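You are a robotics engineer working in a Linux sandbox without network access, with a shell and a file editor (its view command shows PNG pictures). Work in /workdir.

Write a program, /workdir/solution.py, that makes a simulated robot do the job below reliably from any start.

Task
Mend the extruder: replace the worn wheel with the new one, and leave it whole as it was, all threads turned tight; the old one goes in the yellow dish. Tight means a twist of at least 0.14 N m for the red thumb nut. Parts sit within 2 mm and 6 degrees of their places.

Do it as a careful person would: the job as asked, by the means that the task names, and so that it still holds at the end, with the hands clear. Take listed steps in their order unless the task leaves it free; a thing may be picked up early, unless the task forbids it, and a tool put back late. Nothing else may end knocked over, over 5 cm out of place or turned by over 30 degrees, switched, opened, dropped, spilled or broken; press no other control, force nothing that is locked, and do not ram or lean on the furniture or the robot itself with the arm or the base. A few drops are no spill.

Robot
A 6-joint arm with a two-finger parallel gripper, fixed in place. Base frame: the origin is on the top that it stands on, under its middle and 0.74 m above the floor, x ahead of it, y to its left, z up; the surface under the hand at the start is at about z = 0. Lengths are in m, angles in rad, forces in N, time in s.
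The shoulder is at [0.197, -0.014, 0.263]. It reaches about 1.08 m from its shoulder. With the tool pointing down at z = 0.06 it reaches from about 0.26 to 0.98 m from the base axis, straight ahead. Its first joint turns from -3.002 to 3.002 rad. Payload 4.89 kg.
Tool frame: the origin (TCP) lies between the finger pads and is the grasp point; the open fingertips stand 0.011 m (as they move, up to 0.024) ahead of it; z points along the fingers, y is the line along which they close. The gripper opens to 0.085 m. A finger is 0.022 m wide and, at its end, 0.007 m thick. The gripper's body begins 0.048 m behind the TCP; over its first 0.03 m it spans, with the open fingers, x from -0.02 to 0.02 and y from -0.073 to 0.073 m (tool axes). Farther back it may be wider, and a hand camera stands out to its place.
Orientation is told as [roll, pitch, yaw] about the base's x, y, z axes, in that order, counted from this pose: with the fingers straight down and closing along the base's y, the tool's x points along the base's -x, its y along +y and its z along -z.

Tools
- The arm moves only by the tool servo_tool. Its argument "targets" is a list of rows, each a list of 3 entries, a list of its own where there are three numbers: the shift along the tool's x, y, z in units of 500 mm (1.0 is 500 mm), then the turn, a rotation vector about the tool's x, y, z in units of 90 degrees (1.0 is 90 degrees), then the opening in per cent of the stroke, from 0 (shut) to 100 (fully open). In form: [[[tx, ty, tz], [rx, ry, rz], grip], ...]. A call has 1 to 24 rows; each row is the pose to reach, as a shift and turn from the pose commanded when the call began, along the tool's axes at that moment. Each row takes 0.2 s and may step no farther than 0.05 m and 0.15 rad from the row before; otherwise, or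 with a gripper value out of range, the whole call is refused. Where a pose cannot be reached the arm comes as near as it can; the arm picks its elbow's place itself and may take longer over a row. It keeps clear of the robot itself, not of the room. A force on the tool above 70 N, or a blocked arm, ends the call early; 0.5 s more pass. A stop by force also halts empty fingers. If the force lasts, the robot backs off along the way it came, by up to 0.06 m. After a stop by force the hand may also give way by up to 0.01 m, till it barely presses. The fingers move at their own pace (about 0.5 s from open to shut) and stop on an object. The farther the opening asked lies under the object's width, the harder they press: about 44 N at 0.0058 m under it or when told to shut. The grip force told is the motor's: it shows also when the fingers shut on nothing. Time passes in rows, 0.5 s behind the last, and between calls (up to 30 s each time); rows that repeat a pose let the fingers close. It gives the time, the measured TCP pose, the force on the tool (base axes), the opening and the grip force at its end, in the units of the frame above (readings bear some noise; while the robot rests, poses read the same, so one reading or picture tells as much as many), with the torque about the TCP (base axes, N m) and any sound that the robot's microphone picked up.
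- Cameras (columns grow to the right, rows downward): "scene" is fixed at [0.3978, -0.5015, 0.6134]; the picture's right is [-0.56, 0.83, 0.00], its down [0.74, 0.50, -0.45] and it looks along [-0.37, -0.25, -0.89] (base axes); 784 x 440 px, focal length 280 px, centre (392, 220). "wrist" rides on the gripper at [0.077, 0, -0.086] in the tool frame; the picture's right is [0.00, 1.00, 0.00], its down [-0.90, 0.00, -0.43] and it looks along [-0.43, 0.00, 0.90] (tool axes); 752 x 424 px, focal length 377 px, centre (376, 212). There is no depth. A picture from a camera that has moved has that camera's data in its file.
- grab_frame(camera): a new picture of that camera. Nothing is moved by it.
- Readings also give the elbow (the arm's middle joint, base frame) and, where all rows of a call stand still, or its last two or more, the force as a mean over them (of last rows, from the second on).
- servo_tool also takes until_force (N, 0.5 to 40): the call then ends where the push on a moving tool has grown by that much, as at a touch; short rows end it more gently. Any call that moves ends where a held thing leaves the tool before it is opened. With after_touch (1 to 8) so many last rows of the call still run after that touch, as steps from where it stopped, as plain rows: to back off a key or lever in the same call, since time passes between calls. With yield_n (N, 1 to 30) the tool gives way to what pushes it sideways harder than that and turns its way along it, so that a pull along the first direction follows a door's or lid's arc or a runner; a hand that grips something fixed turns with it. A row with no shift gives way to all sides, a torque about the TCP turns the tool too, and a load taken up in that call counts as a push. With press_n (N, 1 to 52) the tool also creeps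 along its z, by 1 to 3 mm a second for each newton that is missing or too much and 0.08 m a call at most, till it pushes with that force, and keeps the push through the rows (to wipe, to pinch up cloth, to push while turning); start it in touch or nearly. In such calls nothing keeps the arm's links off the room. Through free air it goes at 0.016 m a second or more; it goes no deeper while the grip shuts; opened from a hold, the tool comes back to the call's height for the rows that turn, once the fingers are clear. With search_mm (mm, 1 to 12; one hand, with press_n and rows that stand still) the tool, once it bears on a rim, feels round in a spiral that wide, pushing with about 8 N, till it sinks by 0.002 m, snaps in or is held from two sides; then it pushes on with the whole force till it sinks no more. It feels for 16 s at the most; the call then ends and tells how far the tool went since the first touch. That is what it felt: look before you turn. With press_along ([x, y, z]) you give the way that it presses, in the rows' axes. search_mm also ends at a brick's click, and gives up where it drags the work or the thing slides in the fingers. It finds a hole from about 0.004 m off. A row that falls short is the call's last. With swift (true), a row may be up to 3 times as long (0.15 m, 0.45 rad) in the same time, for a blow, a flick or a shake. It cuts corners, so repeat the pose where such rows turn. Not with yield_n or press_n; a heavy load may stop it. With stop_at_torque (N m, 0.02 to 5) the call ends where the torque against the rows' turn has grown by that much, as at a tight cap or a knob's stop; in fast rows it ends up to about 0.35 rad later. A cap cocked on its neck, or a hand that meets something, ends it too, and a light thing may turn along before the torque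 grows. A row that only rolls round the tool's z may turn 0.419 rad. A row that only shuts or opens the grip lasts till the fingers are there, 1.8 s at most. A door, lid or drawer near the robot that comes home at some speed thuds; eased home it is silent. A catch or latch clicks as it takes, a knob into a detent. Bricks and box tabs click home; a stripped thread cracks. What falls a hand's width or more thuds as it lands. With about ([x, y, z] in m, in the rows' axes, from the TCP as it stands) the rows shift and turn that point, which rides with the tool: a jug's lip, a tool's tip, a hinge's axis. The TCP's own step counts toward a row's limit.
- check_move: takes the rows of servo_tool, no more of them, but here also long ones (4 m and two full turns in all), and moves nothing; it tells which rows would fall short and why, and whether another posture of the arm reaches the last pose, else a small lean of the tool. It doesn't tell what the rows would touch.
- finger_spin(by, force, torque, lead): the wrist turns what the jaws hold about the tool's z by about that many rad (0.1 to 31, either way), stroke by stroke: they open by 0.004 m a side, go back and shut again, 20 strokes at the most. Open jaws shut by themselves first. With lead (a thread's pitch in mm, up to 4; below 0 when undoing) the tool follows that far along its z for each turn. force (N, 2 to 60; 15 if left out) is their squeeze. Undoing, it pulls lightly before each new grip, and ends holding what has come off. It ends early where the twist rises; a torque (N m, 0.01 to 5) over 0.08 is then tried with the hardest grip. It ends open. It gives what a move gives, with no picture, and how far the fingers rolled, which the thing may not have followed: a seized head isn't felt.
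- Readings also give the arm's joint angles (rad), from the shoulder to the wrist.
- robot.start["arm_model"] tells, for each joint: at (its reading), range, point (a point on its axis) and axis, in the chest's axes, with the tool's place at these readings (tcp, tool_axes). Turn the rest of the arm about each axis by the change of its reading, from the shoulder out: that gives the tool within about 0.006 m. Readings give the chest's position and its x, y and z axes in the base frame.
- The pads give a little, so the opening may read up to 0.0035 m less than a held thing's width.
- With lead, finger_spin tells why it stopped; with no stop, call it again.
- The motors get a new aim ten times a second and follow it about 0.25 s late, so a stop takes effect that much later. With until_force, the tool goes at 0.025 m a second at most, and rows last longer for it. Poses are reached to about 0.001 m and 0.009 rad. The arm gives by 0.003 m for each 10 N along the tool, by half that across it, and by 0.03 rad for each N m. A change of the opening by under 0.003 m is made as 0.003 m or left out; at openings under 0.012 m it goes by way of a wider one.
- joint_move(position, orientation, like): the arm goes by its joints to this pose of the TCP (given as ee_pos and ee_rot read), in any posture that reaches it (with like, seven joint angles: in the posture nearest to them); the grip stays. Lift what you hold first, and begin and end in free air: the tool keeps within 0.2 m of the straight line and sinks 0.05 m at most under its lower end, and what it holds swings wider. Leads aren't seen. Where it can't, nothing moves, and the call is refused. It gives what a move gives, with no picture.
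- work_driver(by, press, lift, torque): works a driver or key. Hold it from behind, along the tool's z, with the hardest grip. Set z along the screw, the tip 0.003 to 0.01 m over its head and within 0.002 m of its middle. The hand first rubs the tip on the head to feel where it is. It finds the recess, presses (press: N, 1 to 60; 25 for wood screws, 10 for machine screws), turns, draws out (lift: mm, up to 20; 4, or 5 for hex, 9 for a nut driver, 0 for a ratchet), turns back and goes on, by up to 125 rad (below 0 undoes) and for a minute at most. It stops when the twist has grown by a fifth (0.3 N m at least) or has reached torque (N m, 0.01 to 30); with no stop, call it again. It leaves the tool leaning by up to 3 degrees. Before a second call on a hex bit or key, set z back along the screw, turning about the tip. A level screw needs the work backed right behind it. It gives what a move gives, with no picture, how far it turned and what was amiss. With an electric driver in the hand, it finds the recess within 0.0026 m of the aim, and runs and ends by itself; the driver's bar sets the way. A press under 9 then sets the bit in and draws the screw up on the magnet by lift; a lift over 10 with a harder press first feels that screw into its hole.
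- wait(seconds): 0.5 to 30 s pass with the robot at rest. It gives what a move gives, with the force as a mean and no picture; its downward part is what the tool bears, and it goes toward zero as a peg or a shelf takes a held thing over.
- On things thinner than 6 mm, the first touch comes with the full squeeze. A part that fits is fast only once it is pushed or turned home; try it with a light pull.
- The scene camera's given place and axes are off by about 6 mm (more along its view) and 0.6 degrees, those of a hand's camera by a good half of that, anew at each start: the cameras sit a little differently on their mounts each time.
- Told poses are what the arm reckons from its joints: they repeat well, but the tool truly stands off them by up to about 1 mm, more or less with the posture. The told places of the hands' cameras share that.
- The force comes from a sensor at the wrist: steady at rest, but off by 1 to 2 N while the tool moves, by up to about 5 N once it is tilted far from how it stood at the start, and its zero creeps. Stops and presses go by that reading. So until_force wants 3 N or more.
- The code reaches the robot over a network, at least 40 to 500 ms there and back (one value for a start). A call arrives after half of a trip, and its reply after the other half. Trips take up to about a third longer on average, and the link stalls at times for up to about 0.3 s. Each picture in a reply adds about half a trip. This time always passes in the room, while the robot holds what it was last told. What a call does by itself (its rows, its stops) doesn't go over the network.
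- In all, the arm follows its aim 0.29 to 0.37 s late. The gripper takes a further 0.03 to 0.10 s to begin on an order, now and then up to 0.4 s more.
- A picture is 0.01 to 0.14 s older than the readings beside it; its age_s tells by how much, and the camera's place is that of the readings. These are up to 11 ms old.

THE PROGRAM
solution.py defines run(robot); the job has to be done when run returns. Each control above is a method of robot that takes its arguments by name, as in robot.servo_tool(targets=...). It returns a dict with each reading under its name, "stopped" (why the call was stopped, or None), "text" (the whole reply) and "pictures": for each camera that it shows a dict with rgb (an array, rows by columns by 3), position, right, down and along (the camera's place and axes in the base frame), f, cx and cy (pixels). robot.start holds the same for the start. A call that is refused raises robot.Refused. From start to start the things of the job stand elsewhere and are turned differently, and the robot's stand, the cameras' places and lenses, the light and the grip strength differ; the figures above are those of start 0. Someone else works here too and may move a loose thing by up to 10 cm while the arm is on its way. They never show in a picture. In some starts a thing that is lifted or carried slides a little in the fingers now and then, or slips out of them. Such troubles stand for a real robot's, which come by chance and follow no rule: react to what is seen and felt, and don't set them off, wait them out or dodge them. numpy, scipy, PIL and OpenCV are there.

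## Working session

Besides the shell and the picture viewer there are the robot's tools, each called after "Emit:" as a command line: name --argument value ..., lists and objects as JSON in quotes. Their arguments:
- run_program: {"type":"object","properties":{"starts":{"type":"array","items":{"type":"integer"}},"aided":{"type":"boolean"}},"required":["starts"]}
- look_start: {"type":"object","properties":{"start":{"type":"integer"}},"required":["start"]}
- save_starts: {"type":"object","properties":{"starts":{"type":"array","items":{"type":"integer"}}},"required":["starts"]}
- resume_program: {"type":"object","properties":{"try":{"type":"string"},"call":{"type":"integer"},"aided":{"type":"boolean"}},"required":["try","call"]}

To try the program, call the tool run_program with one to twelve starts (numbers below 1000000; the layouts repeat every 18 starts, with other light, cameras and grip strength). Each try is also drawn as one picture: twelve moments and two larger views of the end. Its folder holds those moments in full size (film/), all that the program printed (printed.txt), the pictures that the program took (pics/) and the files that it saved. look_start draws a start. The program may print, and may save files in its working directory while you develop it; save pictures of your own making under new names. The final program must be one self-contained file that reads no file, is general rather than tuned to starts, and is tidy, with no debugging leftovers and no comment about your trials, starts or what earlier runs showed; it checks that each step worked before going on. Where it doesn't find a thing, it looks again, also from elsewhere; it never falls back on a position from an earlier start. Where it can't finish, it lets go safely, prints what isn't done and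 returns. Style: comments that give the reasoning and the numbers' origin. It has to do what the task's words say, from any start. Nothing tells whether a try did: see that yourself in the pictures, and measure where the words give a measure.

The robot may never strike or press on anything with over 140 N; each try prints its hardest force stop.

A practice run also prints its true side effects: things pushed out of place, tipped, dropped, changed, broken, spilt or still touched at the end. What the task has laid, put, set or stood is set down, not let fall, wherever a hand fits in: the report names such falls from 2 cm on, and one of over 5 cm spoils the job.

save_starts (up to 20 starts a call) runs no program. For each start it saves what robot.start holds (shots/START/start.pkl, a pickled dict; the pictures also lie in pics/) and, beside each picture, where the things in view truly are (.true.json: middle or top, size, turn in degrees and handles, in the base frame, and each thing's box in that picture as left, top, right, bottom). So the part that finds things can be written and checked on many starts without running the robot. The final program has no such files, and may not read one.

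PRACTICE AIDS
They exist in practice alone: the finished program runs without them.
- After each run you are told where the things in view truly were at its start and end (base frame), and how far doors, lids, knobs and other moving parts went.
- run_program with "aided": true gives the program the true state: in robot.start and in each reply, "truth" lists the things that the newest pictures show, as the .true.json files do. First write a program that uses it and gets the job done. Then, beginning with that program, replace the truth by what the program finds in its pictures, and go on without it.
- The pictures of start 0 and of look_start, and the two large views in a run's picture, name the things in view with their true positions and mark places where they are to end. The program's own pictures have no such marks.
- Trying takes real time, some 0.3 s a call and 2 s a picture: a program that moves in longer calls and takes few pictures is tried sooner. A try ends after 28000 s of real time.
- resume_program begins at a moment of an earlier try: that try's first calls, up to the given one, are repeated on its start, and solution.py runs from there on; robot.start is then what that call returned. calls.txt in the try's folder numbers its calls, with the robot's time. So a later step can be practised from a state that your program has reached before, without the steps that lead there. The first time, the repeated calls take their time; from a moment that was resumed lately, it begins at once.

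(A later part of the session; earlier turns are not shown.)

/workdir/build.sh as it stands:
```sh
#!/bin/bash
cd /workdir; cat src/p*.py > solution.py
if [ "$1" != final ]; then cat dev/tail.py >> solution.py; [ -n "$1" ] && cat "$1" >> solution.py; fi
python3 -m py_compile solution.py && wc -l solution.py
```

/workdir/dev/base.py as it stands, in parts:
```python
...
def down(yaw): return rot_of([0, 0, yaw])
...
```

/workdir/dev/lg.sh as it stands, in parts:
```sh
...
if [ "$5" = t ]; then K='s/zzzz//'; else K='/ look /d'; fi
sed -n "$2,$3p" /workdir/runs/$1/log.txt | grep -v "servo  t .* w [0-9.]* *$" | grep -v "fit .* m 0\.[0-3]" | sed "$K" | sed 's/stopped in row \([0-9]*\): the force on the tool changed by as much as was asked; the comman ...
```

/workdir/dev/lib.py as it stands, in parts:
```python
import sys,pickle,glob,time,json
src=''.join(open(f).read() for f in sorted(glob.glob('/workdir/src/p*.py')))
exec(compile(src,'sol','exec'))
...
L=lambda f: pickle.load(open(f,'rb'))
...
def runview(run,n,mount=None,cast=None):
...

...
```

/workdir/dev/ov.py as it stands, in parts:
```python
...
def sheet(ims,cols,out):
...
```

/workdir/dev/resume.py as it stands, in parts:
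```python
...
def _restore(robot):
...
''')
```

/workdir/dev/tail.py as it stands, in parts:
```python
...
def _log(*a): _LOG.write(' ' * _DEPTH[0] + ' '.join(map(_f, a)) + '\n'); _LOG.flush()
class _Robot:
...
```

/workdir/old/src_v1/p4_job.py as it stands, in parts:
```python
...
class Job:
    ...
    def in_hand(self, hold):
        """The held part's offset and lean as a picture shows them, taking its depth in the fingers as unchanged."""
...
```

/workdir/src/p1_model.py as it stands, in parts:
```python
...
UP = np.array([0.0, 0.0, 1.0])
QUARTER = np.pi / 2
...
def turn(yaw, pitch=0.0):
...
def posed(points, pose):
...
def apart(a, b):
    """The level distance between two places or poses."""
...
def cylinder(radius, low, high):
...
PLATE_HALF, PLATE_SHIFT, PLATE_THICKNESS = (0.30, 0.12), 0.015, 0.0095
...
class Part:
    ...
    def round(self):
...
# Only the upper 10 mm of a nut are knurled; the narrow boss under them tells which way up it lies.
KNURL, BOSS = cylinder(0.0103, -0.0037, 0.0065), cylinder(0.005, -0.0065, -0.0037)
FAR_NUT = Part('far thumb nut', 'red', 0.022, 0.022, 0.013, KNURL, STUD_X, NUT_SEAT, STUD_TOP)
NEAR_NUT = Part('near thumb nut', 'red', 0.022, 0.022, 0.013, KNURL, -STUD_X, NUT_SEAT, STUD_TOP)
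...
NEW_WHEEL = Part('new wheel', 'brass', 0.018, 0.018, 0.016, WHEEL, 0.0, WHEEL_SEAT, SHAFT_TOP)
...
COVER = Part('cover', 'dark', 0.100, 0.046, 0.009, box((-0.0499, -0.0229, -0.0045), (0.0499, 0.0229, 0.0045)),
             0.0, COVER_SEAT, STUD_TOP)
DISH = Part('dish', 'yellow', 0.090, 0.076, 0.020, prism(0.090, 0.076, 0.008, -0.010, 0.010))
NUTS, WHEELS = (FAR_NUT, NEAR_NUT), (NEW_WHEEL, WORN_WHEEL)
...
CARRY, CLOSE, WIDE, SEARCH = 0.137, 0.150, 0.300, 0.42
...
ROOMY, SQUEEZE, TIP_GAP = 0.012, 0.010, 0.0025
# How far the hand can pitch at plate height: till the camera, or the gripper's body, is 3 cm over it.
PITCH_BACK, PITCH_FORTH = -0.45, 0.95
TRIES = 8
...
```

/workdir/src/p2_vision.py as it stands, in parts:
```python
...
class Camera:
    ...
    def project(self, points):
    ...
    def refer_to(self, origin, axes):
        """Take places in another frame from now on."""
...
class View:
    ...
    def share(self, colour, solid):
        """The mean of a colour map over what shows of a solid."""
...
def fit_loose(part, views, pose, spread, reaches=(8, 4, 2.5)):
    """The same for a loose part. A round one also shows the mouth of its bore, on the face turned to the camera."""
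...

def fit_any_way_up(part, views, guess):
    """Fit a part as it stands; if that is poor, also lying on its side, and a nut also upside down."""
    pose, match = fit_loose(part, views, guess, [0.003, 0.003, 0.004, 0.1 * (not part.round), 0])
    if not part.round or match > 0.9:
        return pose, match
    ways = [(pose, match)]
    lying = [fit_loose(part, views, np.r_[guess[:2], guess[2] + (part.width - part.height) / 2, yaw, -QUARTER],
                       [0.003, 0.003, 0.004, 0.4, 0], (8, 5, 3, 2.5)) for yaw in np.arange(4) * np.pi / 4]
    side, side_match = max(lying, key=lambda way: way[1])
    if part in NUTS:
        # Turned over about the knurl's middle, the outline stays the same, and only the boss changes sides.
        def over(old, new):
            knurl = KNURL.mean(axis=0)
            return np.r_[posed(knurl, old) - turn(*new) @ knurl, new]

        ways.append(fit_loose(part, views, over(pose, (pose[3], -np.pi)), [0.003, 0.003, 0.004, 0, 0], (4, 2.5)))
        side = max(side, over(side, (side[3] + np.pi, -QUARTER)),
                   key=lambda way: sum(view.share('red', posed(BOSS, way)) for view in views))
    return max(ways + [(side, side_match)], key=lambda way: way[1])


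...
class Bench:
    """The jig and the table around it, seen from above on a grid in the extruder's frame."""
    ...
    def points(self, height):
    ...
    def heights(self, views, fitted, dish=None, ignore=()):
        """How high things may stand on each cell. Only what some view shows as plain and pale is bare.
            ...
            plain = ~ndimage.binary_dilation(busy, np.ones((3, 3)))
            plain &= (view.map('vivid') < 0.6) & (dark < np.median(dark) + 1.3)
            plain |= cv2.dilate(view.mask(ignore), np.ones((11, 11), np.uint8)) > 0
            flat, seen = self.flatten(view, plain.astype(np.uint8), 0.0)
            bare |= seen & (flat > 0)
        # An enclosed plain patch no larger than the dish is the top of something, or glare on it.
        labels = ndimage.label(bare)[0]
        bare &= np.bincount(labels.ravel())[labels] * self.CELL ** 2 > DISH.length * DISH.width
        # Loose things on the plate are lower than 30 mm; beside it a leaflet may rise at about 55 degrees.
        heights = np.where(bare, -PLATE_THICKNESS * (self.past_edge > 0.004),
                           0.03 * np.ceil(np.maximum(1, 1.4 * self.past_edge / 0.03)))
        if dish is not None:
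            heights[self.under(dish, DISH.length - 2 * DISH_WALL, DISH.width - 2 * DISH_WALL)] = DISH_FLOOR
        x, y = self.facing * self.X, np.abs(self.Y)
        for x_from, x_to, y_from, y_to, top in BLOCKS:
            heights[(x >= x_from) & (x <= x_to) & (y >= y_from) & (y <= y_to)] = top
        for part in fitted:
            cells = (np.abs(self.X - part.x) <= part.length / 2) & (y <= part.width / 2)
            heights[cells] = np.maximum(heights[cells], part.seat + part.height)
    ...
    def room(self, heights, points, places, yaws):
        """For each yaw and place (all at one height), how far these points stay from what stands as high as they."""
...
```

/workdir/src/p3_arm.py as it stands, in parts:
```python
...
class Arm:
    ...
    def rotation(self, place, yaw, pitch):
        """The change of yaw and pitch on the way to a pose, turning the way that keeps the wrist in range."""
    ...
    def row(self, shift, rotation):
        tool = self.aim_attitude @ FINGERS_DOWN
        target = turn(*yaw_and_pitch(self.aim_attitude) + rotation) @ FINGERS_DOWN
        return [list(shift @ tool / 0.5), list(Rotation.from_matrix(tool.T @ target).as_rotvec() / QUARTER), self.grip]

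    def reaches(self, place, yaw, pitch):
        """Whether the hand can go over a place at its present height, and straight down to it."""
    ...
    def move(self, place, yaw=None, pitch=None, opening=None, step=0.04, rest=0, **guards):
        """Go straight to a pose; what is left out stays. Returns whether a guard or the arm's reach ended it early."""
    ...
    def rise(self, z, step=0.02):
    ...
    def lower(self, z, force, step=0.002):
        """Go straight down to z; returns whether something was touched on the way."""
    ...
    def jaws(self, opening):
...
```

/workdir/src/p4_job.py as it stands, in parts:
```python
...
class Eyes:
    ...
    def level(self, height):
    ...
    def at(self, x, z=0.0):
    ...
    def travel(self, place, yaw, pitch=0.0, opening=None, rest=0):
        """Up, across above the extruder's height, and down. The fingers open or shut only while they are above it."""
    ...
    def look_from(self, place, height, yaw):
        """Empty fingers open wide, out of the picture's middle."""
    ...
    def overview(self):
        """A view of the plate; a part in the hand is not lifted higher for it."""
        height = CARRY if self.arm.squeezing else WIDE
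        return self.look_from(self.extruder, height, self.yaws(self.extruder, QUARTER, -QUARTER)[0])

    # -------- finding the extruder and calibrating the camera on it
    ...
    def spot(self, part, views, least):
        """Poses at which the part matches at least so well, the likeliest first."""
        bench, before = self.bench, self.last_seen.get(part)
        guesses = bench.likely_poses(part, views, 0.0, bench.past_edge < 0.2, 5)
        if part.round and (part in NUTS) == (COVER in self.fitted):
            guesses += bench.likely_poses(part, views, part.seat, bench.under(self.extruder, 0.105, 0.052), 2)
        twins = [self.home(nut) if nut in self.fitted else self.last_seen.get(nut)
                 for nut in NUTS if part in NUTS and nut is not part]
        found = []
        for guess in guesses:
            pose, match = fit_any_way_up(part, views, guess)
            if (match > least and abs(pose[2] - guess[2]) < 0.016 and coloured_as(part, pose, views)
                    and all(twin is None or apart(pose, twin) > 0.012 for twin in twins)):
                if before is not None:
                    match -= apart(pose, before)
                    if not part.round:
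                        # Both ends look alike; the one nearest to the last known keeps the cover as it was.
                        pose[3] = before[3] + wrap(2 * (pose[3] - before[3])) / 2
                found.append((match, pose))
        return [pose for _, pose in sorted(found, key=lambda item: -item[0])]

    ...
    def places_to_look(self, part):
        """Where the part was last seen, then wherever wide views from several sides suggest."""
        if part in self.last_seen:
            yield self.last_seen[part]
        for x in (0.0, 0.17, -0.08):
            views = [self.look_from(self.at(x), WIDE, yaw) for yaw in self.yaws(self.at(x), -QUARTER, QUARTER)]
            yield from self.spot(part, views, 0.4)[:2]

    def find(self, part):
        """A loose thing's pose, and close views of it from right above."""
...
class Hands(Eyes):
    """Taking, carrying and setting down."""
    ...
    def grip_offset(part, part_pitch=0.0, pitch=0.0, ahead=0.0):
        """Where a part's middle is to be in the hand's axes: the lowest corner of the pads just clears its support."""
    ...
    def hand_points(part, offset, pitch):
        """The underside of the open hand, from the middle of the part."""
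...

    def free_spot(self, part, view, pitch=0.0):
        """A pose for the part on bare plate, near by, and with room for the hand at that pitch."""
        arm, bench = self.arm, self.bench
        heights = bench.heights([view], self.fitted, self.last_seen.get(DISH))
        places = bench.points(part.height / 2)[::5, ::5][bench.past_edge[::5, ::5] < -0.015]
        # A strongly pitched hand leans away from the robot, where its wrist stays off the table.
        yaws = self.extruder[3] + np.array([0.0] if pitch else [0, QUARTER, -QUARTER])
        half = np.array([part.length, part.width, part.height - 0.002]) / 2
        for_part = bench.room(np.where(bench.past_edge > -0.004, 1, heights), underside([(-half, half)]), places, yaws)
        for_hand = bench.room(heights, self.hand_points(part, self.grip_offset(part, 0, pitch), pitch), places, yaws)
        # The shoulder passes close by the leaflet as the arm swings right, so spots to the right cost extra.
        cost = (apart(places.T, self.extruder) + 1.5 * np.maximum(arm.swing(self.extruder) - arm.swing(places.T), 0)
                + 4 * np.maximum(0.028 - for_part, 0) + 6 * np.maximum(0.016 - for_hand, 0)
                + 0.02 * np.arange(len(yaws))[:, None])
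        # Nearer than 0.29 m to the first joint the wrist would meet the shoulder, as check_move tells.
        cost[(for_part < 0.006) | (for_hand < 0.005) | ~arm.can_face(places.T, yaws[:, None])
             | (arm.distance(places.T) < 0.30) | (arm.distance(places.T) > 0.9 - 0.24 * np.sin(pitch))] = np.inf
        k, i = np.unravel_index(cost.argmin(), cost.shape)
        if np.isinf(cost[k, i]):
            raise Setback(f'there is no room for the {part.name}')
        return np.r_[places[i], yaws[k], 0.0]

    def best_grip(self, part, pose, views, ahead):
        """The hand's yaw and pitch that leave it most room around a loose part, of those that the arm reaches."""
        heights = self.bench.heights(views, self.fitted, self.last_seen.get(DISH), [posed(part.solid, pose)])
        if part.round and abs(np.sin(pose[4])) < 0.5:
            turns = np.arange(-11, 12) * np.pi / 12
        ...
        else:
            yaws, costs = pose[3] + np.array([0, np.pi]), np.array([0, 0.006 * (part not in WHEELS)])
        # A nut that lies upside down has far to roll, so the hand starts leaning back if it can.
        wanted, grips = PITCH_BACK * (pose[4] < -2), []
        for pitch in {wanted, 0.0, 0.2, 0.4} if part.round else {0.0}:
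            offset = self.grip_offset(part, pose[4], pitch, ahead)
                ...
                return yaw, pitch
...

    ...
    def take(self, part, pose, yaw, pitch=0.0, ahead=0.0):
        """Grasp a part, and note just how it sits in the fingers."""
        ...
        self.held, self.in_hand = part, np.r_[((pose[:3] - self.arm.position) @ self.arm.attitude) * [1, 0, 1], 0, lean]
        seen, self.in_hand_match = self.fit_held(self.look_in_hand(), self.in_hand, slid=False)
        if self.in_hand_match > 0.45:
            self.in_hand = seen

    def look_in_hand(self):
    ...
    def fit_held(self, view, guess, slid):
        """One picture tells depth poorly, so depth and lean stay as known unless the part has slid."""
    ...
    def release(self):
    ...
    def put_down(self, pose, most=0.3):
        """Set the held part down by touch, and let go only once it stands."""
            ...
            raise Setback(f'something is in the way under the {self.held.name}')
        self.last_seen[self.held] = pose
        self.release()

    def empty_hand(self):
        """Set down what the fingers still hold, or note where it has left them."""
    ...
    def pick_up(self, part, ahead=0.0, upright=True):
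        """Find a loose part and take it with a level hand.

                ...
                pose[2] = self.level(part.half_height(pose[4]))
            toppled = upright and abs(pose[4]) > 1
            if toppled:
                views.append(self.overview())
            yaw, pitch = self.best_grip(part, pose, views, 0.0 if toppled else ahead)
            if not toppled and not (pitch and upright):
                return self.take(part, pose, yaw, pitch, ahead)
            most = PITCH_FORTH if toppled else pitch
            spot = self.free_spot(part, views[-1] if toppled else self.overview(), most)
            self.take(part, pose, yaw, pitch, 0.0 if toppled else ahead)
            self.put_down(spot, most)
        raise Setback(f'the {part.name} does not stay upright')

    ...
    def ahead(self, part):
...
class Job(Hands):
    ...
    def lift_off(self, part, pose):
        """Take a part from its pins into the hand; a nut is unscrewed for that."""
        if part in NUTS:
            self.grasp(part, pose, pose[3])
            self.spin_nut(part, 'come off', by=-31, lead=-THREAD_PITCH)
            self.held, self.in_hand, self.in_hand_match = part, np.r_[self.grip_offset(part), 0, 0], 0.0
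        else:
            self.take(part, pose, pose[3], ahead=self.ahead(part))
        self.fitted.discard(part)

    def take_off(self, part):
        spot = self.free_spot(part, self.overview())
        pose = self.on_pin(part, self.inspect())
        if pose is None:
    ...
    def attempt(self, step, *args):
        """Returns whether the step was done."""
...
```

```bash
cd /workdir && sed -n 129,133p runs/020_start9/calls.txt | cut -c1-100; ls shots | tr '\n' ' '; cat > dev/mkresume.sh <<'E'
#!/bin/bash
# mkresume.sh RUN CALL START TESTFILE
cd /workdir
python3 - $3 > /tmp/head.py <<'P'
import pickle,sys,json,numpy as np
s=pickle.load(open(f'/workdir/shots/{sys.argv[1]}/start.pkl','rb'))
print('_MODEL =',json.dumps({k:np.array(v).tolist() for k,v in s['arm_model'].items()}))
P
python3 dev/resume.py $1 $2 >> /tmp/head.py
cat dev/trouble.py $4 >> /tmp/head.py
./build.sh /tmp/head.py
E
chmod +x dev/mkresume.sh
cat > dev/trouble.py <<'E'
def _roll(job, part, p0=-0.45, p1=0.95, yaw=None):
    """take with pitch p0, set down with pitch p1"""
    _log('> TROUBLE roll', part)
    pose, views = job.find(part)
    if yaw is None:
        yaw = job.extruder[3] if abs(np.sin(pose[4])) < 0.5 else pose[3] + np.pi * (np.cos(pose[3] - job.extruder[3]) < 0)
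    spot = job.free_spot(part, job.overview(), 0.95)
    job.take(part, pose, yaw, p0)
    tcp = spot[:3] + 0.006 * UP - turn(spot[3], p1) @ job.in_hand[:3]
    job.arm.rise(job.level(CARRY)); job.arm.move(np.r_[tcp[:2], job.arm.aim[2]], spot[3], p1)
    job.arm.move(tcp + 0.02 * UP); job.arm.lower(tcp[2] - 0.02, 4)
    job.last_seen[part] = spot; job.release()
def _drop(job, part, x, y, z=CARRY, yaw=0.0, pitch=0.0):
    _log('> TROUBLE drop', part, x, y, z)
    job.pick_up(part)
    job.travel(posed([x, y, z], job.extruder), job.extruder[3] + yaw, pitch, rest=1)
    job.arm.jaws(0.06); job.empty_hand()
def _repark(job, part):
    job.pick_up(part, job.ahead(part)); job.put_down(job.free_spot(part, job.overview()))
def _test(fn):
    def run(robot):
        try: fn(_restore(_Robot(robot)))
        except Exception: _log(_tb.format_exc()); print(_tb.format_exc()[-700:])
    return run
E
cat > dev/f1.py <<'E'
@_test
def run(job):
    _roll(job, NEAR_NUT)
    print('nut on side', job.attempt(_repark, job, NEAR_NUT))
    _roll(job, NEW_WHEEL)
    print('wheel on side', job.attempt(_repark, job, NEW_WHEEL))
    job.overview()
E
dev/mkresume.sh 020_start9 131 9 dev/f1.py
```

```text
129 643.0 s grab_frame
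130 647.4 s servo_tool
131 647.8 s grab_frame
132 650.8 s servo_tool
133 651.2 s grab_frame
0 1 10 11 13 14 15 16 17 18 19 2 20 21 22 23 24 25 26 27 28 29 3 31 32 33 34 35 4 5 6 7 8 9 1312 solution.py
```

Emit:
resume_program --try "020_start9" --call 131 --aided true

```text
start 9: the program crashed; ended at 648 s after 0 calls; force stops 0; side effects: none; picture: runs/021_start9/film.png
truly, at the start (base frame, m): new wheel middle [0.385, 0.045, 0.017], turned 18.0 degrees; extruder cover middle [0.523, 0.17, 0.087], turned 45.0 degrees; red thumb nut middle [0.496, 0.143, 0.098], turned 45.0 degrees; red thumb nut middle [0.55, 0.197, 0.098], turned 45.0 degrees; feed scrap top [0.612, 0.294, 0.013], turned 45.0 degrees; extruder middle [0.523, 0.17, 0.056], turned 45.0 degrees; repair jig plate middle [0.513, 0.18, 0.01], turned 45.0 degrees; yellow dish middle [0.612, 0.294, 0.02], turned 45.0 degrees
truly, at the end (base frame, m): new wheel middle [0.385, 0.045, 0.017], turned 18.0 degrees; extruder cover middle [0.715, 0.318, 0.014], turned 136.0 degrees; red thumb nut middle [0.643, 0.205, 0.016], turned -47.0 degrees; red thumb nut middle [0.396, 0.156, 0.016], turned 41.0 degrees; worn wheel middle [0.611, 0.293, 0.021], turned 45.0 degrees; feed scrap top [0.612, 0.294, 0.013], turned 45.0 degrees; extruder middle [0.523, 0.169, 0.056], turned 45.0 degrees; repair jig plate middle [0.513, 0.18, 0.01], turned 45.0 degrees; yellow dish middle [0.612, 0.294, 0.02], turned 45.0 degrees; extruder leaflet middle [0.303, 0.361, 0.133], turned 39.0 degrees
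Traceback (most recent call last):
  File "solution.py", line 1270, in <module>
    _MODEL = {"at": [-0.41574, -0.08762, 0.0, 2.08148, 1.99474, 1.57254, -0.41661], "range": [[-2.96706, 2.96706], [-1.65806, 1.95477], [0.0, 0.0], [0.03491, 2.86234], [-1.15192, 4.76475], [-2.96706, 2.96706], [-3.05433, 3.05433]], "point": [[0.06, 0.0, 0.0], [0.1157, 0.1262, 0.0], [0.1157, 0.1262, 0.0], [0.0288, 0.0214, 0.4234], [0.3558, -0.1229, 0.2625], [0.4071, -0.0068, 0.2625], [0.4986, -0.0473, 0.1625]], "axis": [[0.0, 0.0, 1.0], [0.4039, 0.9148, 0.0], [0.0, 0.0, 0.0], [0.4039, 0.9148, 0.0], [-0.4039, -0.9148, 0.0], [-0.9148, 0.4039, -0.0008], [0.0, -0.002, -1.0]], "slides": [false, false, false, false, false, false, false], "tcp": [0.4986, -0.0476, 0.0205], "tool_axes": [[-1.0, -0.001, 0.0], [-0.001, 1.0, -0.002], [0.0, -0.002, -1.0]]}
                                                                                                                                                                                                                                                                                                                                                                                                                                                                                                                                                                                                             ^^^^^
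NameError: name 'false' is not defined. Did you mean: 'False'?
```

```bash
cd /workdir && sed -i "s/json.dumps(\(.*\)))$/repr(\1))/" dev/mkresume.sh && dev/mkresume.sh 020_start9 131 9 dev/f1.py && grep -c "False, False" solution.py
```

```text
1312 solution.py
1
```

Emit:
resume_program --try "020_start9" --call 131 --aided true

```text
start 9: the program ran to its end; ended at 674 s after 8 calls; force stops 0; side effects: none; picture: runs/022_start9/film.png
truly, at the start (base frame, m): new wheel middle [0.385, 0.045, 0.017], turned 18.0 degrees; extruder cover middle [0.523, 0.17, 0.087], turned 45.0 degrees; red thumb nut middle [0.496, 0.143, 0.098], turned 45.0 degrees; red thumb nut middle [0.55, 0.197, 0.098], turned 45.0 degrees; feed scrap top [0.612, 0.294, 0.013], turned 45.0 degrees; extruder middle [0.523, 0.17, 0.056], turned 45.0 degrees; repair jig plate middle [0.513, 0.18, 0.01], turned 45.0 degrees; yellow dish middle [0.612, 0.294, 0.02], turned 45.0 degrees
truly, at the end (base frame, m): new wheel middle [0.385, 0.045, 0.017], turned 18.0 degrees; extruder cover middle [0.715, 0.318, 0.014], turned 136.0 degrees; red thumb nut middle [0.643, 0.205, 0.016], turned -47.0 degrees; red thumb nut middle [0.396, 0.156, 0.016], turned 41.0 degrees; worn wheel middle [0.611, 0.293, 0.021], turned 45.0 degrees; feed scrap top [0.612, 0.294, 0.013], turned 45.0 degrees; extruder middle [0.523, 0.169, 0.056], turned 45.0 degrees; repair jig plate middle [0.513, 0.18, 0.01], turned 45.0 degrees; yellow dish middle [0.612, 0.294, 0.02], turned 45.0 degrees; extruder leaflet middle [0.303, 0.361, 0.133], turned 39.0 degrees
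Traceback (most recent call last):
  File "solution.py", line 1303, in run
    try: fn(_restore(_Robot(robot)))
         ~~^^^^^^^^^^^^^^^^^^^^^^^^^
  File "solution.py", line 1308, in run
    _roll(job, NEAR_NUT)
    ~~~~~^^^^^^^^^^^^^^^
  File "solution.py", line 1288, in _roll
    spot = job.free_spot(part, job.overview(), 0.95)
  File "solution.py", line 1238, in w
    try: r = fn(self, *a, **k)
             ~~^^^^^^^^^^^^^^^
  File "solution.py", line 917, in free_spot
    raise Setback(f'there is no room for the {part.name}')
<run_path>.Setback: there is no room for the near thumb nut
```

```bash
cd /workdir && grep look runs/022_start9/log.txt | cut -c1-20; ls runs/022_start9/pics; cat > /tmp/a.py <<'E'
exec(open('/workdir/dev/lib.py').read())
v=runview('022_start9',8); st=v.st
P={p.name:p for p in NUTS+WHEELS+(COVER,DISH)}
b=Bench(st['extruder'],st['facing'])
h=b.heights([v],{P[n] for n in st['fitted']},st['last_seen']['dish'])
part=NEAR_NUT
places=b.points(part.height/2)[::5,::5][b.past_edge[::5,::5]<-0.015]
for pitch in (0.95,0.85,0.7,0.5,0):
  pts=Hands.hand_points(part,Hands.grip_offset(part,0,pitch),pitch)
  g=b.room(h,pts,places,b.pose[3]+np.array([0,QUARTER,-QUARTER,np.pi]))
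  print(pitch,pts[:,2].min()+part.height/2,(g>0.005).sum(axis=1),g.max(axis=1), pts[np.argmin(pts[:,2])])
im=Image.fromarray(np.clip((h.T[::-1]+0.01)/0.1*255,0,255).astype(np.uint8)).resize((880,680),0).convert('RGB')
W=Image.new('RGB',(1640,680)); W.paste(im,(0,0)); W.paste(Image.fromarray(v.picture['rgb']),(885,0)); W.save('pics/h1.png')
E
python3 /tmp/a.py
```

```text
 #3 look w wheel [0.
 #6 look w wheel [0.
#8 look w wheel [0.3
158_wrist.json
158_wrist.png
161_wrist.json
161_wrist.png
164_wrist.json
164_wrist.png
166_wrist.json
166_wrist.png
0.95 0.0030235147805174967 [14  7  5  4] [0.00894427 0.008      0.012      0.006     ] [ 0.00713059 -0.0245     -0.00347649]
0.85 0.003093984831296485 [34 44 33 12] [0.02  0.02  0.024 0.01 ] [ 0.00793597 -0.0245     -0.00340602]
0.7 0.003188357968556041 [92 77 77 63] [0.02332381 0.026      0.02912044 0.018     ] [ 0.00899306 -0.0245     -0.00331164]
0.5 0.0032898243057013334 [134 113 153 121] [0.02952965 0.03224903 0.032      0.02      ] [ 0.01008489 -0.0245     -0.00321018]
0 0.003400000000000001 [170 228 179 146] [0.02952965 0.03820995 0.034      0.03405877] [-0.011  -0.0245 -0.0031]
```

View /workdir/pics/h1.png

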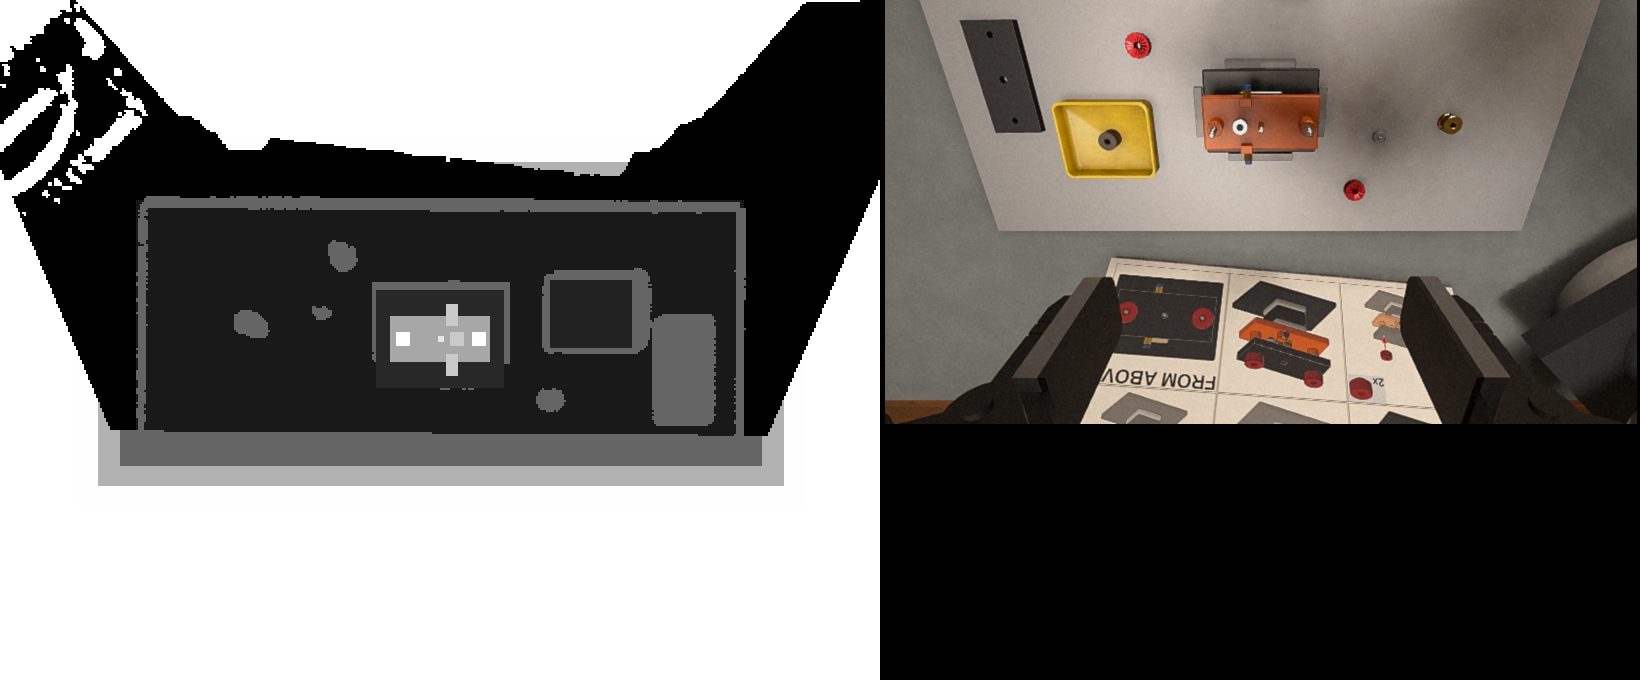

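```bash
cd /workdir && cat > dev/ed.py <<'E'
def edit(path,*pairs):
    s=open(path).read()
    for a,b in zip(pairs[::2],pairs[1::2]):
        assert s.count(a)==1,(s.count(a),a); s=s.replace(a,b)
    open(path,'w').write(s)
P1,P2,P3,P4=('/workdir/src/'+n for n in('p1_model.py','p2_vision.py','p3_arm.py','p4_job.py'))
E
python3 - <<'E'
exec(open('/workdir/dev/ed.py').read())
edit(P1,'''# How far the hand can pitch at plate height: till the camera, or the gripper's body, is 3 cm over it.
PITCH_BACK, PITCH_FORTH = -0.45, 0.95''','''# How far the hand can pitch at plate height while its camera and its links still pass over loose parts.
PITCH_BACK, PITCH_FORTH = -0.45, 0.85''')
edit(P2,'''        # Loose things on the plate are lower than 30 mm; beside it a leaflet may rise at about 55 degrees.
        heights = np.where(bare, -PLATE_THICKNESS * (self.past_edge > 0.004),
                           0.03 * np.ceil(np.maximum(1, 1.4 * self.past_edge / 0.03)))''',
'''        # No loose thing is higher than a nut on its side; beside the plate a leaflet may rise at about 55 degrees.
        heights = np.where(bare, -PLATE_THICKNESS * (self.past_edge > 0.004),
                           FAR_NUT.width * np.ceil(np.maximum(1, 1.4 * self.past_edge / FAR_NUT.width)))''')
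edit(P4,'''        return self.look_from(self.extruder, height, self.yaws(self.extruder, QUARTER, -QUARTER)[0])
''','''        return [self.look_from(self.extruder, height, self.yaws(self.extruder, QUARTER, -QUARTER)[0])]

    def wide_views(self, x=0.0):
        return [self.look_from(self.at(x), WIDE, yaw) for yaw in self.yaws(self.at(x), -QUARTER, QUARTER)]
''',
'''            views = [self.look_from(self.at(x), WIDE, yaw) for yaw in self.yaws(self.at(x), -QUARTER, QUARTER)]
            yield from self.spot(part, views, 0.4)[:2]''','''            yield from self.spot(part, self.wide_views(x), 0.4)[:2]''',
'def free_spot(self, part, view, pitch=0.0):','def free_spot(self, part, views, pitch=0.0):',
'bench.heights([view], self.fitted','bench.heights(views, self.fitted',
'''        # A strongly pitched hand leans away from the robot, where its wrist stays off the table.
        yaws = self.extruder[3] + np.array([0.0] if pitch else [0, QUARTER, -QUARTER])''',
'''        # A pitched hand leans outward or to the right, where its wrist stays off the table and the leaflet.
        yaws = self.extruder[3] + np.array([0, -QUARTER] if pitch else [0, QUARTER, -QUARTER])''',
'''        # A nut that lies upside down has far to roll, so the hand starts leaning back if it can.
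        wanted, grips = PITCH_BACK * (pose[4] < -2), []
        for pitch in {wanted, 0.0, 0.2, 0.4} if part.round else {0.0}:''',
'''        grips = []
        for pitch in {wanted, 0.6 * wanted, 0.0, 0.2, 0.4} if part.round else {0.0}:''',
'def best_grip(self, part, pose, views, ahead):','def best_grip(self, part, pose, views, ahead=0.0, wanted=0.0):',
'''        """The hand's yaw and pitch that leave it most room around a loose part, of those that the arm reaches."""''',
'''        """The hand's yaw and pitch for a loose part: in reach, with room around it, and near the wanted pitch."""''',
'''            toppled = upright and abs(pose[4]) > 1
            if toppled:
                views.append(self.overview())
            yaw, pitch = self.best_grip(part, pose, views, 0.0 if toppled else ahead)
            if not toppled and not (pitch and upright):
                return self.take(part, pose, yaw, pitch, ahead)
            most = PITCH_FORTH if toppled else pitch
            spot = self.free_spot(part, views[-1] if toppled else self.overview(), most)
            self.take(part, pose, yaw, pitch, 0.0 if toppled else ahead)
            self.put_down(spot, most)
''','''            toppled = abs(pose[4]) > 1
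            yaw, pitch = self.best_grip(part, pose, views, ahead)
            if not (upright and (toppled or pitch)):
                return self.take(part, pose, yaw, pitch, ahead)
            views += self.wide_views()
            yaw, pitch = self.best_grip(part, pose, views, wanted=PITCH_BACK * toppled)
            most = PITCH_FORTH if toppled else pitch
            spot = self.free_spot(part, views, most)
            self.take(part, pose, yaw, pitch)
            self.put_down(spot, most)
''')
edit('/workdir/dev/trouble.py','p1=0.95','p1=0.85','job.overview(), 0.95','job.wide_views(), 0.85')
E
dev/mkresume.sh 020_start9 131 9 dev/f1.py
```

```text
1313 solution.py
```

Emit:
resume_program --try "020_start9" --call 131 --aided true

```text
start 9: the program ran to its end; ended at 850 s after 88 calls; force stops 0; side effects: none; picture: runs/023_start9/film.png
truly, at the start (base frame, m): new wheel middle [0.385, 0.045, 0.017], turned 18.0 degrees; extruder cover middle [0.523, 0.17, 0.087], turned 45.0 degrees; red thumb nut middle [0.496, 0.143, 0.098], turned 45.0 degrees; red thumb nut middle [0.55, 0.197, 0.098], turned 45.0 degrees; feed scrap top [0.612, 0.294, 0.013], turned 45.0 degrees; extruder middle [0.523, 0.17, 0.056], turned 45.0 degrees; repair jig plate middle [0.513, 0.18, 0.01], turned 45.0 degrees; yellow dish middle [0.612, 0.294, 0.02], turned 45.0 degrees
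truly, at the end (base frame, m): new wheel middle [0.385, 0.045, 0.017], turned 18.0 degrees; extruder cover middle [0.715, 0.318, 0.014], turned 136.0 degrees; red thumb nut middle [0.635, 0.212, 0.016], turned -22.0 degrees; red thumb nut middle [0.396, 0.156, 0.016], turned 41.0 degrees; worn wheel middle [0.611, 0.293, 0.021], turned 45.0 degrees; feed scrap top [0.612, 0.294, 0.013], turned 45.0 degrees; extruder middle [0.523, 0.169, 0.056], turned 45.0 degrees; repair jig plate middle [0.513, 0.18, 0.01], turned 45.0 degrees; extruder leaflet middle [0.303, 0.361, 0.133], turned 39.0 degrees; yellow dish middle [0.612, 0.294, 0.02], turned 45.0 degrees
nut on side True
, in run
    _roll(job, NEW_WHEEL)
    ~~~~~^^^^^^^^^^^^^^^^
  File "solution.py", line 1290, in _roll
    job.take(part, pose, yaw, p0)
    ~~~~~~~~^^^^^^^^^^^^^^^^^^^^^
  File "solution.py", line 1239, in w
    try: r = fn(self, *a, **k)
             ~~^^^^^^^^^^^^^^^
  File "solution.py", line 956, in take
    self.grasp(part, pose, yaw, pitch, ahead)
    ~~~~~~~~~~^^^^^^^^^^^^^^^^^^^^^^^^^^^^^^^
  File "solution.py", line 1239, in w
    try: r = fn(self, *a, **k)
             ~~^^^^^^^^^^^^^^^
  File "solution.py", line 949, in grasp
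    raise Setback(f'something is in the way of the fingers at the {part.name}')
<run_path>.Setback: something is in the way of the fingers at the new wheel
```

```bash
cd /workdir && cat > dev/lt.sh <<'E'
#!/bin/bash
# lt.sh RUN FROM TO PATTERN [WIDTH]: compact log; truth only for things matching PATTERN
sed -n "$2,$3p" /workdir/runs/$1/log.txt | python3 -c "
import sys,re
last=None
for l in sys.stdin:
    l=l.rstrip()
    if ' look' in l and '#' in l:
        h,_,t=l.partition(' look')
        t='; '.join(x.strip() for x in t.split('; ') if re.search('$4',x))
        if t==last: continue
        last=t; l=h+' look '+t
    elif re.search(r'servo  t .* w [0-9.]* *$',l) and not '$6': continue
    elif re.search(r'fit .* m 0\.[0-4]',l) or re.search(r'> (spot|best_grip|take |find|free_spot|on_pin|follow_slide|inspect|mouth)|< (find|inspect)|every row is',l): continue
    l=re.sub(r' T \([^)]*\)','',l).replace(' 0.0000]',']').replace('thumb ','')
    l=re.sub(r'(\.\d*?[1-9]|\.\d)0+([,) \]])',r'\1\2',l); l=re.sub(r' +',' ',l)
    print(l[:${5:-200}])
"
E
chmod +x dev/lt.sh; dev/lt.sh 023_start9 1 400 'nut \[0.[5-7]|w wheel'
```

```text
> TROUBLE roll near nut
 #3 look w wheel [0.385, 0.045, 0.017] y18.0 t0; umb nut [0.643, 0.205, 0.016] y-47.0 t0
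 fit red [0.6434 0.2055 0.0164 0.7923] m 0.8904
 < spot ([0.6434 0.2055 0.0164 0.7923])
< free_spot [0.4728 0.2467 0.0161 0.7923]
 > grasp near nut [0.6434 0.2055 0.0164 0.7923] 0.7923 -0.45 0.0000
 #17 servo {'until_force': 5} t 699.4 (0.6359, 0.1978, 0.0388) (0.002, -0.45, 0.791) F (-0.4, 0.6, -0.6) w 0.0343
 #19 look w wheel [0.385, 0.045, 0.017] y18.0 t0; umb nut [0.644, 0.205, 0.016] y-47.0 t1
 in_hand [-0.0011 -0.0001 -0.025 0.0 0.45] 0.9524
#23 servo {'until_force': 4} t 712.5 (0.4866, 0.2606, 0.0378) (0.003, 0.844, 0.799) F (-0.1, -2.3, 4.4) w 0.0218 STOP touch
> pick_up near nut 0.0000
 #27 look w wheel [0.385, 0.045, 0.017] y18.0 t0
 fit red [0.4724 0.2516 0.0192 3.9304 -1.5708] m 0.7542
 fit red [0.3954 0.1569 0.016 0.7923] m 0.9875
 fit red [0.3258 0.4275 0.02 -0.804 -1.5708] m 0.5833
 fit red [0.415 0.4181 0.018 1.0038 -1.5708] m 0.5429
 fit red [0.4147 0.3931 0.0392 1.5761 -1.5708] m 0.6870
 < spot ([0.4724 0.2516 0.0192 3.9304 -1.5708])
 < best_grip (3.9304, 0.0)
 #36 check would fall short: row 3, 4, 5 (row 3: joint 6 at its end (1 is at the
 #37 check would fall short: row 3, 4, 5 (row 3: joint 6 at its end (1 is at the
 < best_grip (7.072, -0.45)
 < free_spot [0.6358 0.1983 0.0161 0.7923]
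 > grasp near nut [0.4724 0.2516 0.0206 3.9304 -1.5708] 7.072 -0.45 0.0000
 #42 servo {'until_force': 5} t 751.2 (0.4647, 0.2441, 0.0388) (-0.002, -0.452, 0.786) F (-0.4, 0.4, -0.6) w 0.0343
 in_hand [0.0004 -0.0004 -0.0211 0.0 -4.2624] 0.4719
 > put_down [0.6358 0.1983 0.0161 0.7923] 0.8500
 #48 look w wheel [0.385, 0.045, 0.017] y18.0 t0; umb nut [0.636, 0.198, 0.046] y-23.0 t165
 < follow_slide True
 in_hand [0.0009 -0.0002 -0.0206 0.0 -4.3074] 0.8858
 #50 servo {'until_force': 4} t 768.4 (0.6464, 0.2093, 0.0343) (0.005, 0.852, 0.796) F (0.1, -2.0, 4.0) w 0.0203 STOP touch
 #54 look w wheel [0.385, 0.045, 0.017] y18.0 t0; umb nut [0.637, 0.199, 0.016] y-22.0 t180
 fit red [0.6364 0.1993 0.0135 0.7923] m 0.9344
 < spot ([0.6364 0.1993 0.0135 0.7923])
 #57 check would fall short: row 4, 5 (row 4: joint 6 at its end (1 is at the sho
 < best_grip (2.3631, 0.0)
 > grasp near nut [0.6364 0.1993 0.0135 0.7923] 2.3631 0.0 0.0000
 #63 servo {'until_force': 5} t 796.0 (0.6365, 0.1997, 0.0333) (-0.004, 0.005, 2.362) F (0.4, 0.2, 0.5) w 0.0335
 in_hand [-0.0007 -0.0006 -0.0205 0.0] 0.5576
#68 look w wheel [0.385, 0.045, 0.017] y18.0 t0; umb nut [0.523, 0.169, 0.128] y-22.0 t180
< free_spot [0.6357 0.2125 0.0161 2.3631]
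> put_down [0.6357 0.2125 0.0161 2.3631]
 #71 look w wheel [0.385, 0.045, 0.017] y18.0 t0; umb nut [0.635, 0.212, 0.049] y-22.0 t180
 < follow_slide True
 in_hand [-0.0007 -0.0006 -0.0205 0.0] 0.5576
 #73 servo {'until_force': 4} t 814.4 (0.635, 0.2124, 0.0339) (-0.002, -0.003, 2.363) F (-0.1, -0.1, 1.0) w 0.0203 STOP touch
> TROUBLE roll new wheel
 #77 look w wheel [0.385, 0.045, 0.017] y18.0 t0; umb nut [0.635, 0.212, 0.016] y-22.0 t180
 fit brass [0.3846 0.0453 0.0169 0.7923] m 0.9112
 < spot ([0.3846 0.0453 0.0169 0.7923])
< free_spot [0.508 0.2682 0.0176 0.7923]
 > grasp new wheel [0.3846 0.0453 0.0169 0.7923] 0.7923 -0.45 0.0000
 #85 servo t 845.1 (0.3801, 0.0401, 0.1496) (0.004, -0.443, 0.818) F (-0.4, 0.4, -1.1) w 0.03 out of reach, approached as far as the arm can: row 14 (row 14: the arm would meet the robot's body; short
 #86 servo t 846.4 (0.38, 0.0401, 0.1483) (0.003, -0.442, 0.821) F (-0.5, 1.0, -0.7) w 0.03 out of reach, approached as far as the arm can: row 1 (row 1: the arm would meet the robot's body; short by 
 #87 servo t 847.8 (0.3799, 0.0401, 0.1483) (0.003, -0.442, 0.821) F (-0.4, 0.9, -0.6) w 0.03 out of reach, approached as far as the arm can: row 1 (row 1: the arm would meet the robot's body; short b
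 #88 servo {'until_force': 5} t 849.3 (0.3799, 0.0401, 0.1483) (0.003, -0.442, 0.821) F (-0.2, 0.8, -0.9) w 0.03 out of reach, approached as far as the arm can: row 2 (row 2: the arm would meet the ro
 <! grasp Setback('something is in the way of the fingers at the new wheel')
<! take Setback('something is in the way of the fingers at the new wheel')
Traceback (most recent call last):
 File "solution.py", line 1304, in run
 try: fn(_restore(_Robot(robot)))
 ~~^^^^^^^^^^^^^^^^^^^^^^^^^
 File "solution.py", line 1311, in run
 _roll(job, NEW_WHEEL)
 ~~~~~^^^^^^^^^^^^^^^^
 File "solution.py", line 1290, in _roll
 job.take(part, pose, yaw, p0)
 ~~~~~~~~^^^^^^^^^^^^^^^^^^^^^
 File "solution.py", line 1239, in w
 try: r = fn(self, *a, **k)
 ~~^^^^^^^^^^^^^^^
 File "solution.py", line 956, in take
 self.grasp(part, pose, yaw, pitch, ahead)
 ~~~~~~~~~~^^^^^^^^^^^^^^^^^^^^^^^^^^^^^^^
 File "solution.py", line 1239, in w
 try: r = fn(self, *a, **k)
 ~~^^^^^^^^^^^^^^^
 File "solution.py", line 949, in grasp
 raise Setback(f'something is in the way of the fingers at the {part.name}')
<run_path>.Setback: something is in the way of the fingers at the new wheel
<string>:8: SyntaxWarning: invalid escape sequence '\['
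```

```bash
cd /workdir && cat > /tmp/a.py <<'E'
exec(open('/workdir/dev/lib.py').read())
def crop(run,n,p,r=40,k=4):
    v=runview(run,n); c=v.camera.project(np.array(p)); im=Image.fromarray(v.picture['rgb'])
    return im.crop((int(c[0])-r,int(c[1])-r,int(c[0])+r,int(c[1])+r)).resize((2*r*k,2*r*k),Image.BICUBIC)
R='023_start9'
print(sorted(L(f'runs/{R}/state.pk')))
ims=[crop(R,3,[.643,.205,.016]),crop(R,27,[.4724,.2516,.02]),crop(R,29,[.4724,.2516,.02]),crop(R,54,[.637,.199,.016]),crop(R,56,[.637,.199,.016]),crop(R,48,[.636,.198,.046],53,3),crop(R,71,[.635,.212,.049],53,3),crop(R,44,[.4724,.2516,.02],53,3)]
sheet(ims,4,'pics/n1.png')
E
python3 /tmp/a.py
```

```text
[3, 6, 9, 12, 19, 27, 29, 32, 35, 44, 48, 54, 56, 65, 68, 71, 77, 79, 81, 84]Traceback (most recent call last):
  File "/tmp/a.py", line 8, in <module>
    sheet(ims,4,'pics/n1.png')
    ~~~~~^^^^^^^^^^^^^^^^^^^^^
  File "/workdir/dev/ov.py", line 16, in sheet
    w=max(i.shape[1] for i in ims);h=max(i.shape[0] for i in ims)
  File "/workdir/dev/ov.py", line 16, in <genexpr>
    w=max(i.shape[1] for i in ims);h=max(i.shape[0] for i in ims)
          ^^^^^^^
AttributeError: 'Image' object has no attribute 'shape'. Did you mean: 'save'?
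```

View /workdir/pics/n1.png

```text
The path /workdir/pics/n1.png does not exist. Please provide a valid path.
```

```bash
cd /workdir && cat >> dev/lib.py <<'E'

def crop(run,n,p,r=40,k=4,solids=()):
    v=runview(run,n); c=v.camera.project(np.array(p[:3])).astype(int); im=Image.fromarray(v.picture['rgb'])
    im=np.array(im.crop((c[0]-r,c[1]-r,c[0]+r,c[1]+r)).resize((2*r*k,2*r*k),Image.BICUBIC))
    for s in solids:
        q=(v.camera.project(s)-c+r+0.5)*k-0.5
        cv2.polylines(im,[cv2.convexHull(np.round(q).astype(np.int32))],True,(0,255,0),1)
    return im
E
sed -i '2,4d' /tmp/a.py && python3 /tmp/a.py
```

```text
[3, 6, 9, 12, 19, 27, 29, 32, 35, 44, 48, 54, 56, 65, 68, 71, 77, 79, 81, 84]
```

View /workdir/pics/n1.png

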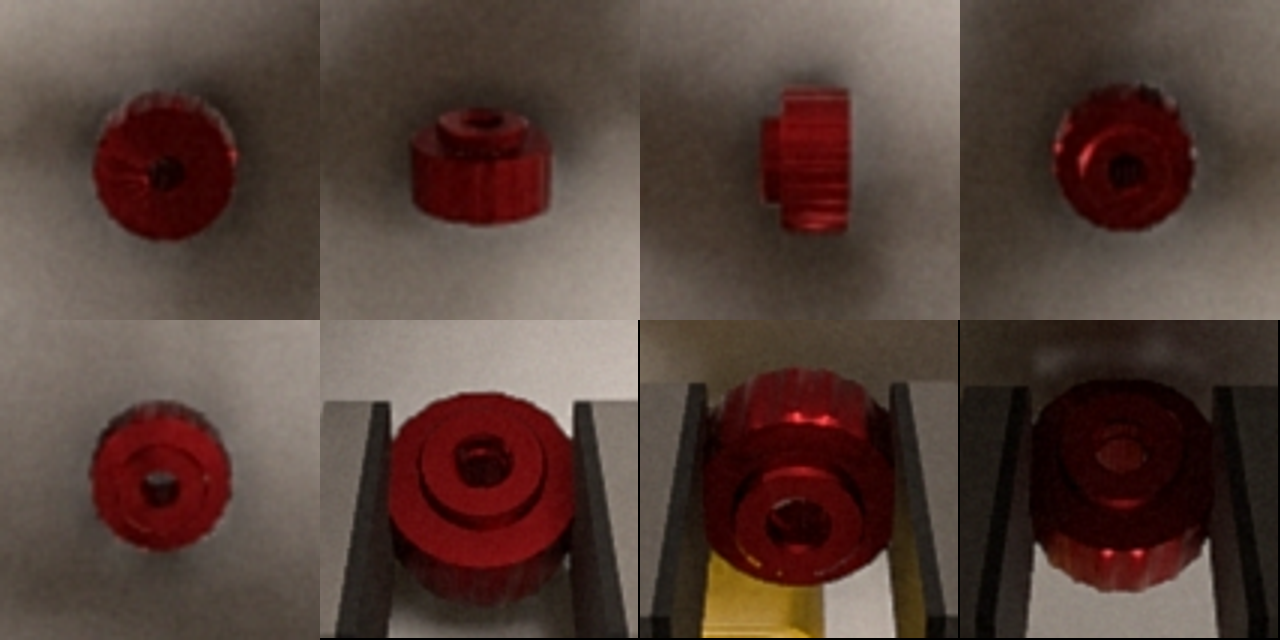

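```bash
cd /workdir && python3 - <<'E'
exec(open('/workdir/dev/ed.py').read())
edit(P1,'''KNURL, BOSS = cylinder(0.0103, -0.0037, 0.0065), cylinder(0.005, -0.0065, -0.0037)''',
'''BOSS_HEIGHT = 0.0028
KNURL, BOSS = cylinder(0.0103, BOSS_HEIGHT - 0.0065, 0.0065), cylinder(0.0063, -0.0065, BOSS_HEIGHT - 0.0065)''')
edit(P2,'''def fit_any_way_up(part, views, guess):
    """Fit a part as it stands; if that is poor, also lying on its side, and a nut also upside down."""
''','''def turned_over(pose):
    """A nut's other pose with the same outline: the knurl stays, and the boss changes sides."""
    pitch = pose[4] - np.pi if pose[4] > 1 - np.pi else pose[4] + np.pi
    return np.r_[posed(BOSS_HEIGHT * UP, pose), pose[3], pitch]


def fit_any_way_up(part, views, guess):
    """Fit a part as it stands; if that is poor, also lying on its side."""
''','''    ways = [(pose, match)]
    lying''','''    lying''',
'''    if part in NUTS:
        # Turned over about the knurl's middle, the outline stays the same, and only the boss changes sides.
        def over(old, new):
            knurl = KNURL.mean(axis=0)
            return np.r_[posed(knurl, old) - turn(*new) @ knurl, new]

        ways.append(fit_loose(part, views, over(pose, (pose[3], -np.pi)), [0.003, 0.003, 0.004, 0, 0], (4, 2.5)))
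        side = max(side, over(side, (side[3] + np.pi, -QUARTER)),
                   key=lambda way: sum(view.share('red', posed(BOSS, way)) for view in views))
    return max(ways + [(side, side_match)], key=lambda way: way[1])
''','''    if part in NUTS:
        other = np.r_[turned_over(side)[:3], side[3] + np.pi, -QUARTER]
        side = max(side, other, key=lambda way: sum(view.share('red', posed(BOSS, way)) for view in views))
    return (pose, match) if match > side_match else (side, side_match)
''')
edit(P3,'''        return [list(shift @ tool / 0.5), list(Rotation.from_matrix(tool.T @ target).as_rotvec() / QUARTER), self.grip]
''','''        vector = Rotation.from_matrix(tool.T @ target).as_rotvec()
        if abs(rotation[0]) > np.pi:    # the long way round
            vector *= 1 - 2 * np.pi / np.linalg.norm(vector)
        return [list(shift @ tool / 0.5), list(vector / QUARTER), self.grip]
''')
edit(P4,'''                if before is not None:
                    match -= apart(pose, before)
''','''                # A nut that has fallen or been moved is upside down if its knurl lies lower by the boss's height.
                left_so = before is not None and apart(pose, before) < 0.005 and abs(before[4]) < 0.5
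                if part in NUTS and not (left_so or pose[4]) and abs((guess[2] - pose[2]) / BOSS_HEIGHT - 1) < 0.5:
                    pose = turned_over(pose)
                if before is not None:
                    match -= apart(pose, before)
''','''        seen, self.in_hand_match = self.fit_held(self.look_in_hand(), self.in_hand, slid=False)
''','''        # From this near, the mouth of a nut's bore shows for sure which way up it is.
        view, ways = self.look_in_hand(), [self.in_hand] + [turned_over(self.in_hand)] * (part in NUTS)
        seen, self.in_hand_match = max((self.fit_held(view, way, slid=False) for way in ways), key=lambda way: way[1])
''','''        self.last_seen[self.held] = pose
        self.release()''','''        self.last_seen[self.held] = pose + [0, 0, 0, 0, pitch + self.in_hand[4]]
        self.release()''')
E
cat > /tmp/a.py <<'E'
exec(open('/workdir/dev/lib.py').read())
import re
for run in ('023_start9','020_start9','020_start15'):
    lines=open(f'runs/{run}/log.txt').read().split('\n'); part=None
    for i,l in enumerate(lines):
        m=re.match(r' *> take (\w+ (?:thumb )?\w+)',l)
        if m: part=m.group(1)
        if l.strip().startswith('in_hand') and 'look' in lines[i-1] and 'nut' in part:
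            n=int(re.search(r'#(\d+)',lines[i-1]).group(1)); ih=np.array(l.split('[')[1].split(']')[0].split(),float)
            v=runview(run,n); v.camera.refer_to(v.p,v.R)
            print(run,n,np.round(ih,4),[round(fit_loose(FAR_NUT,[v],w,[0.003,0.0003,0,0,0])[1],2) for w in (ih,turned_over(ih))])
E
python3 /tmp/a.py
```

```text
023_start9 19 [-0.0011 -0.0001 -0.025   0.      0.45  ] [0.95, 0.95]
023_start9 44 [ 0.0004 -0.0004 -0.0211  0.     -4.2624] [0.47, 0.46]
023_start9 65 [-0.0007 -0.0006 -0.0205  0.      0.    ] [0.66, 0.79]Traceback (most recent call last):
  File "/tmp/a.py", line 8, in <module>
    if l.strip().startswith('in_hand') and 'look' in lines[i-1] and 'nut' in part:
                                                                    ^^^^^^^^^^^^^
TypeError: argument of type 'NoneType' is not iterable
```

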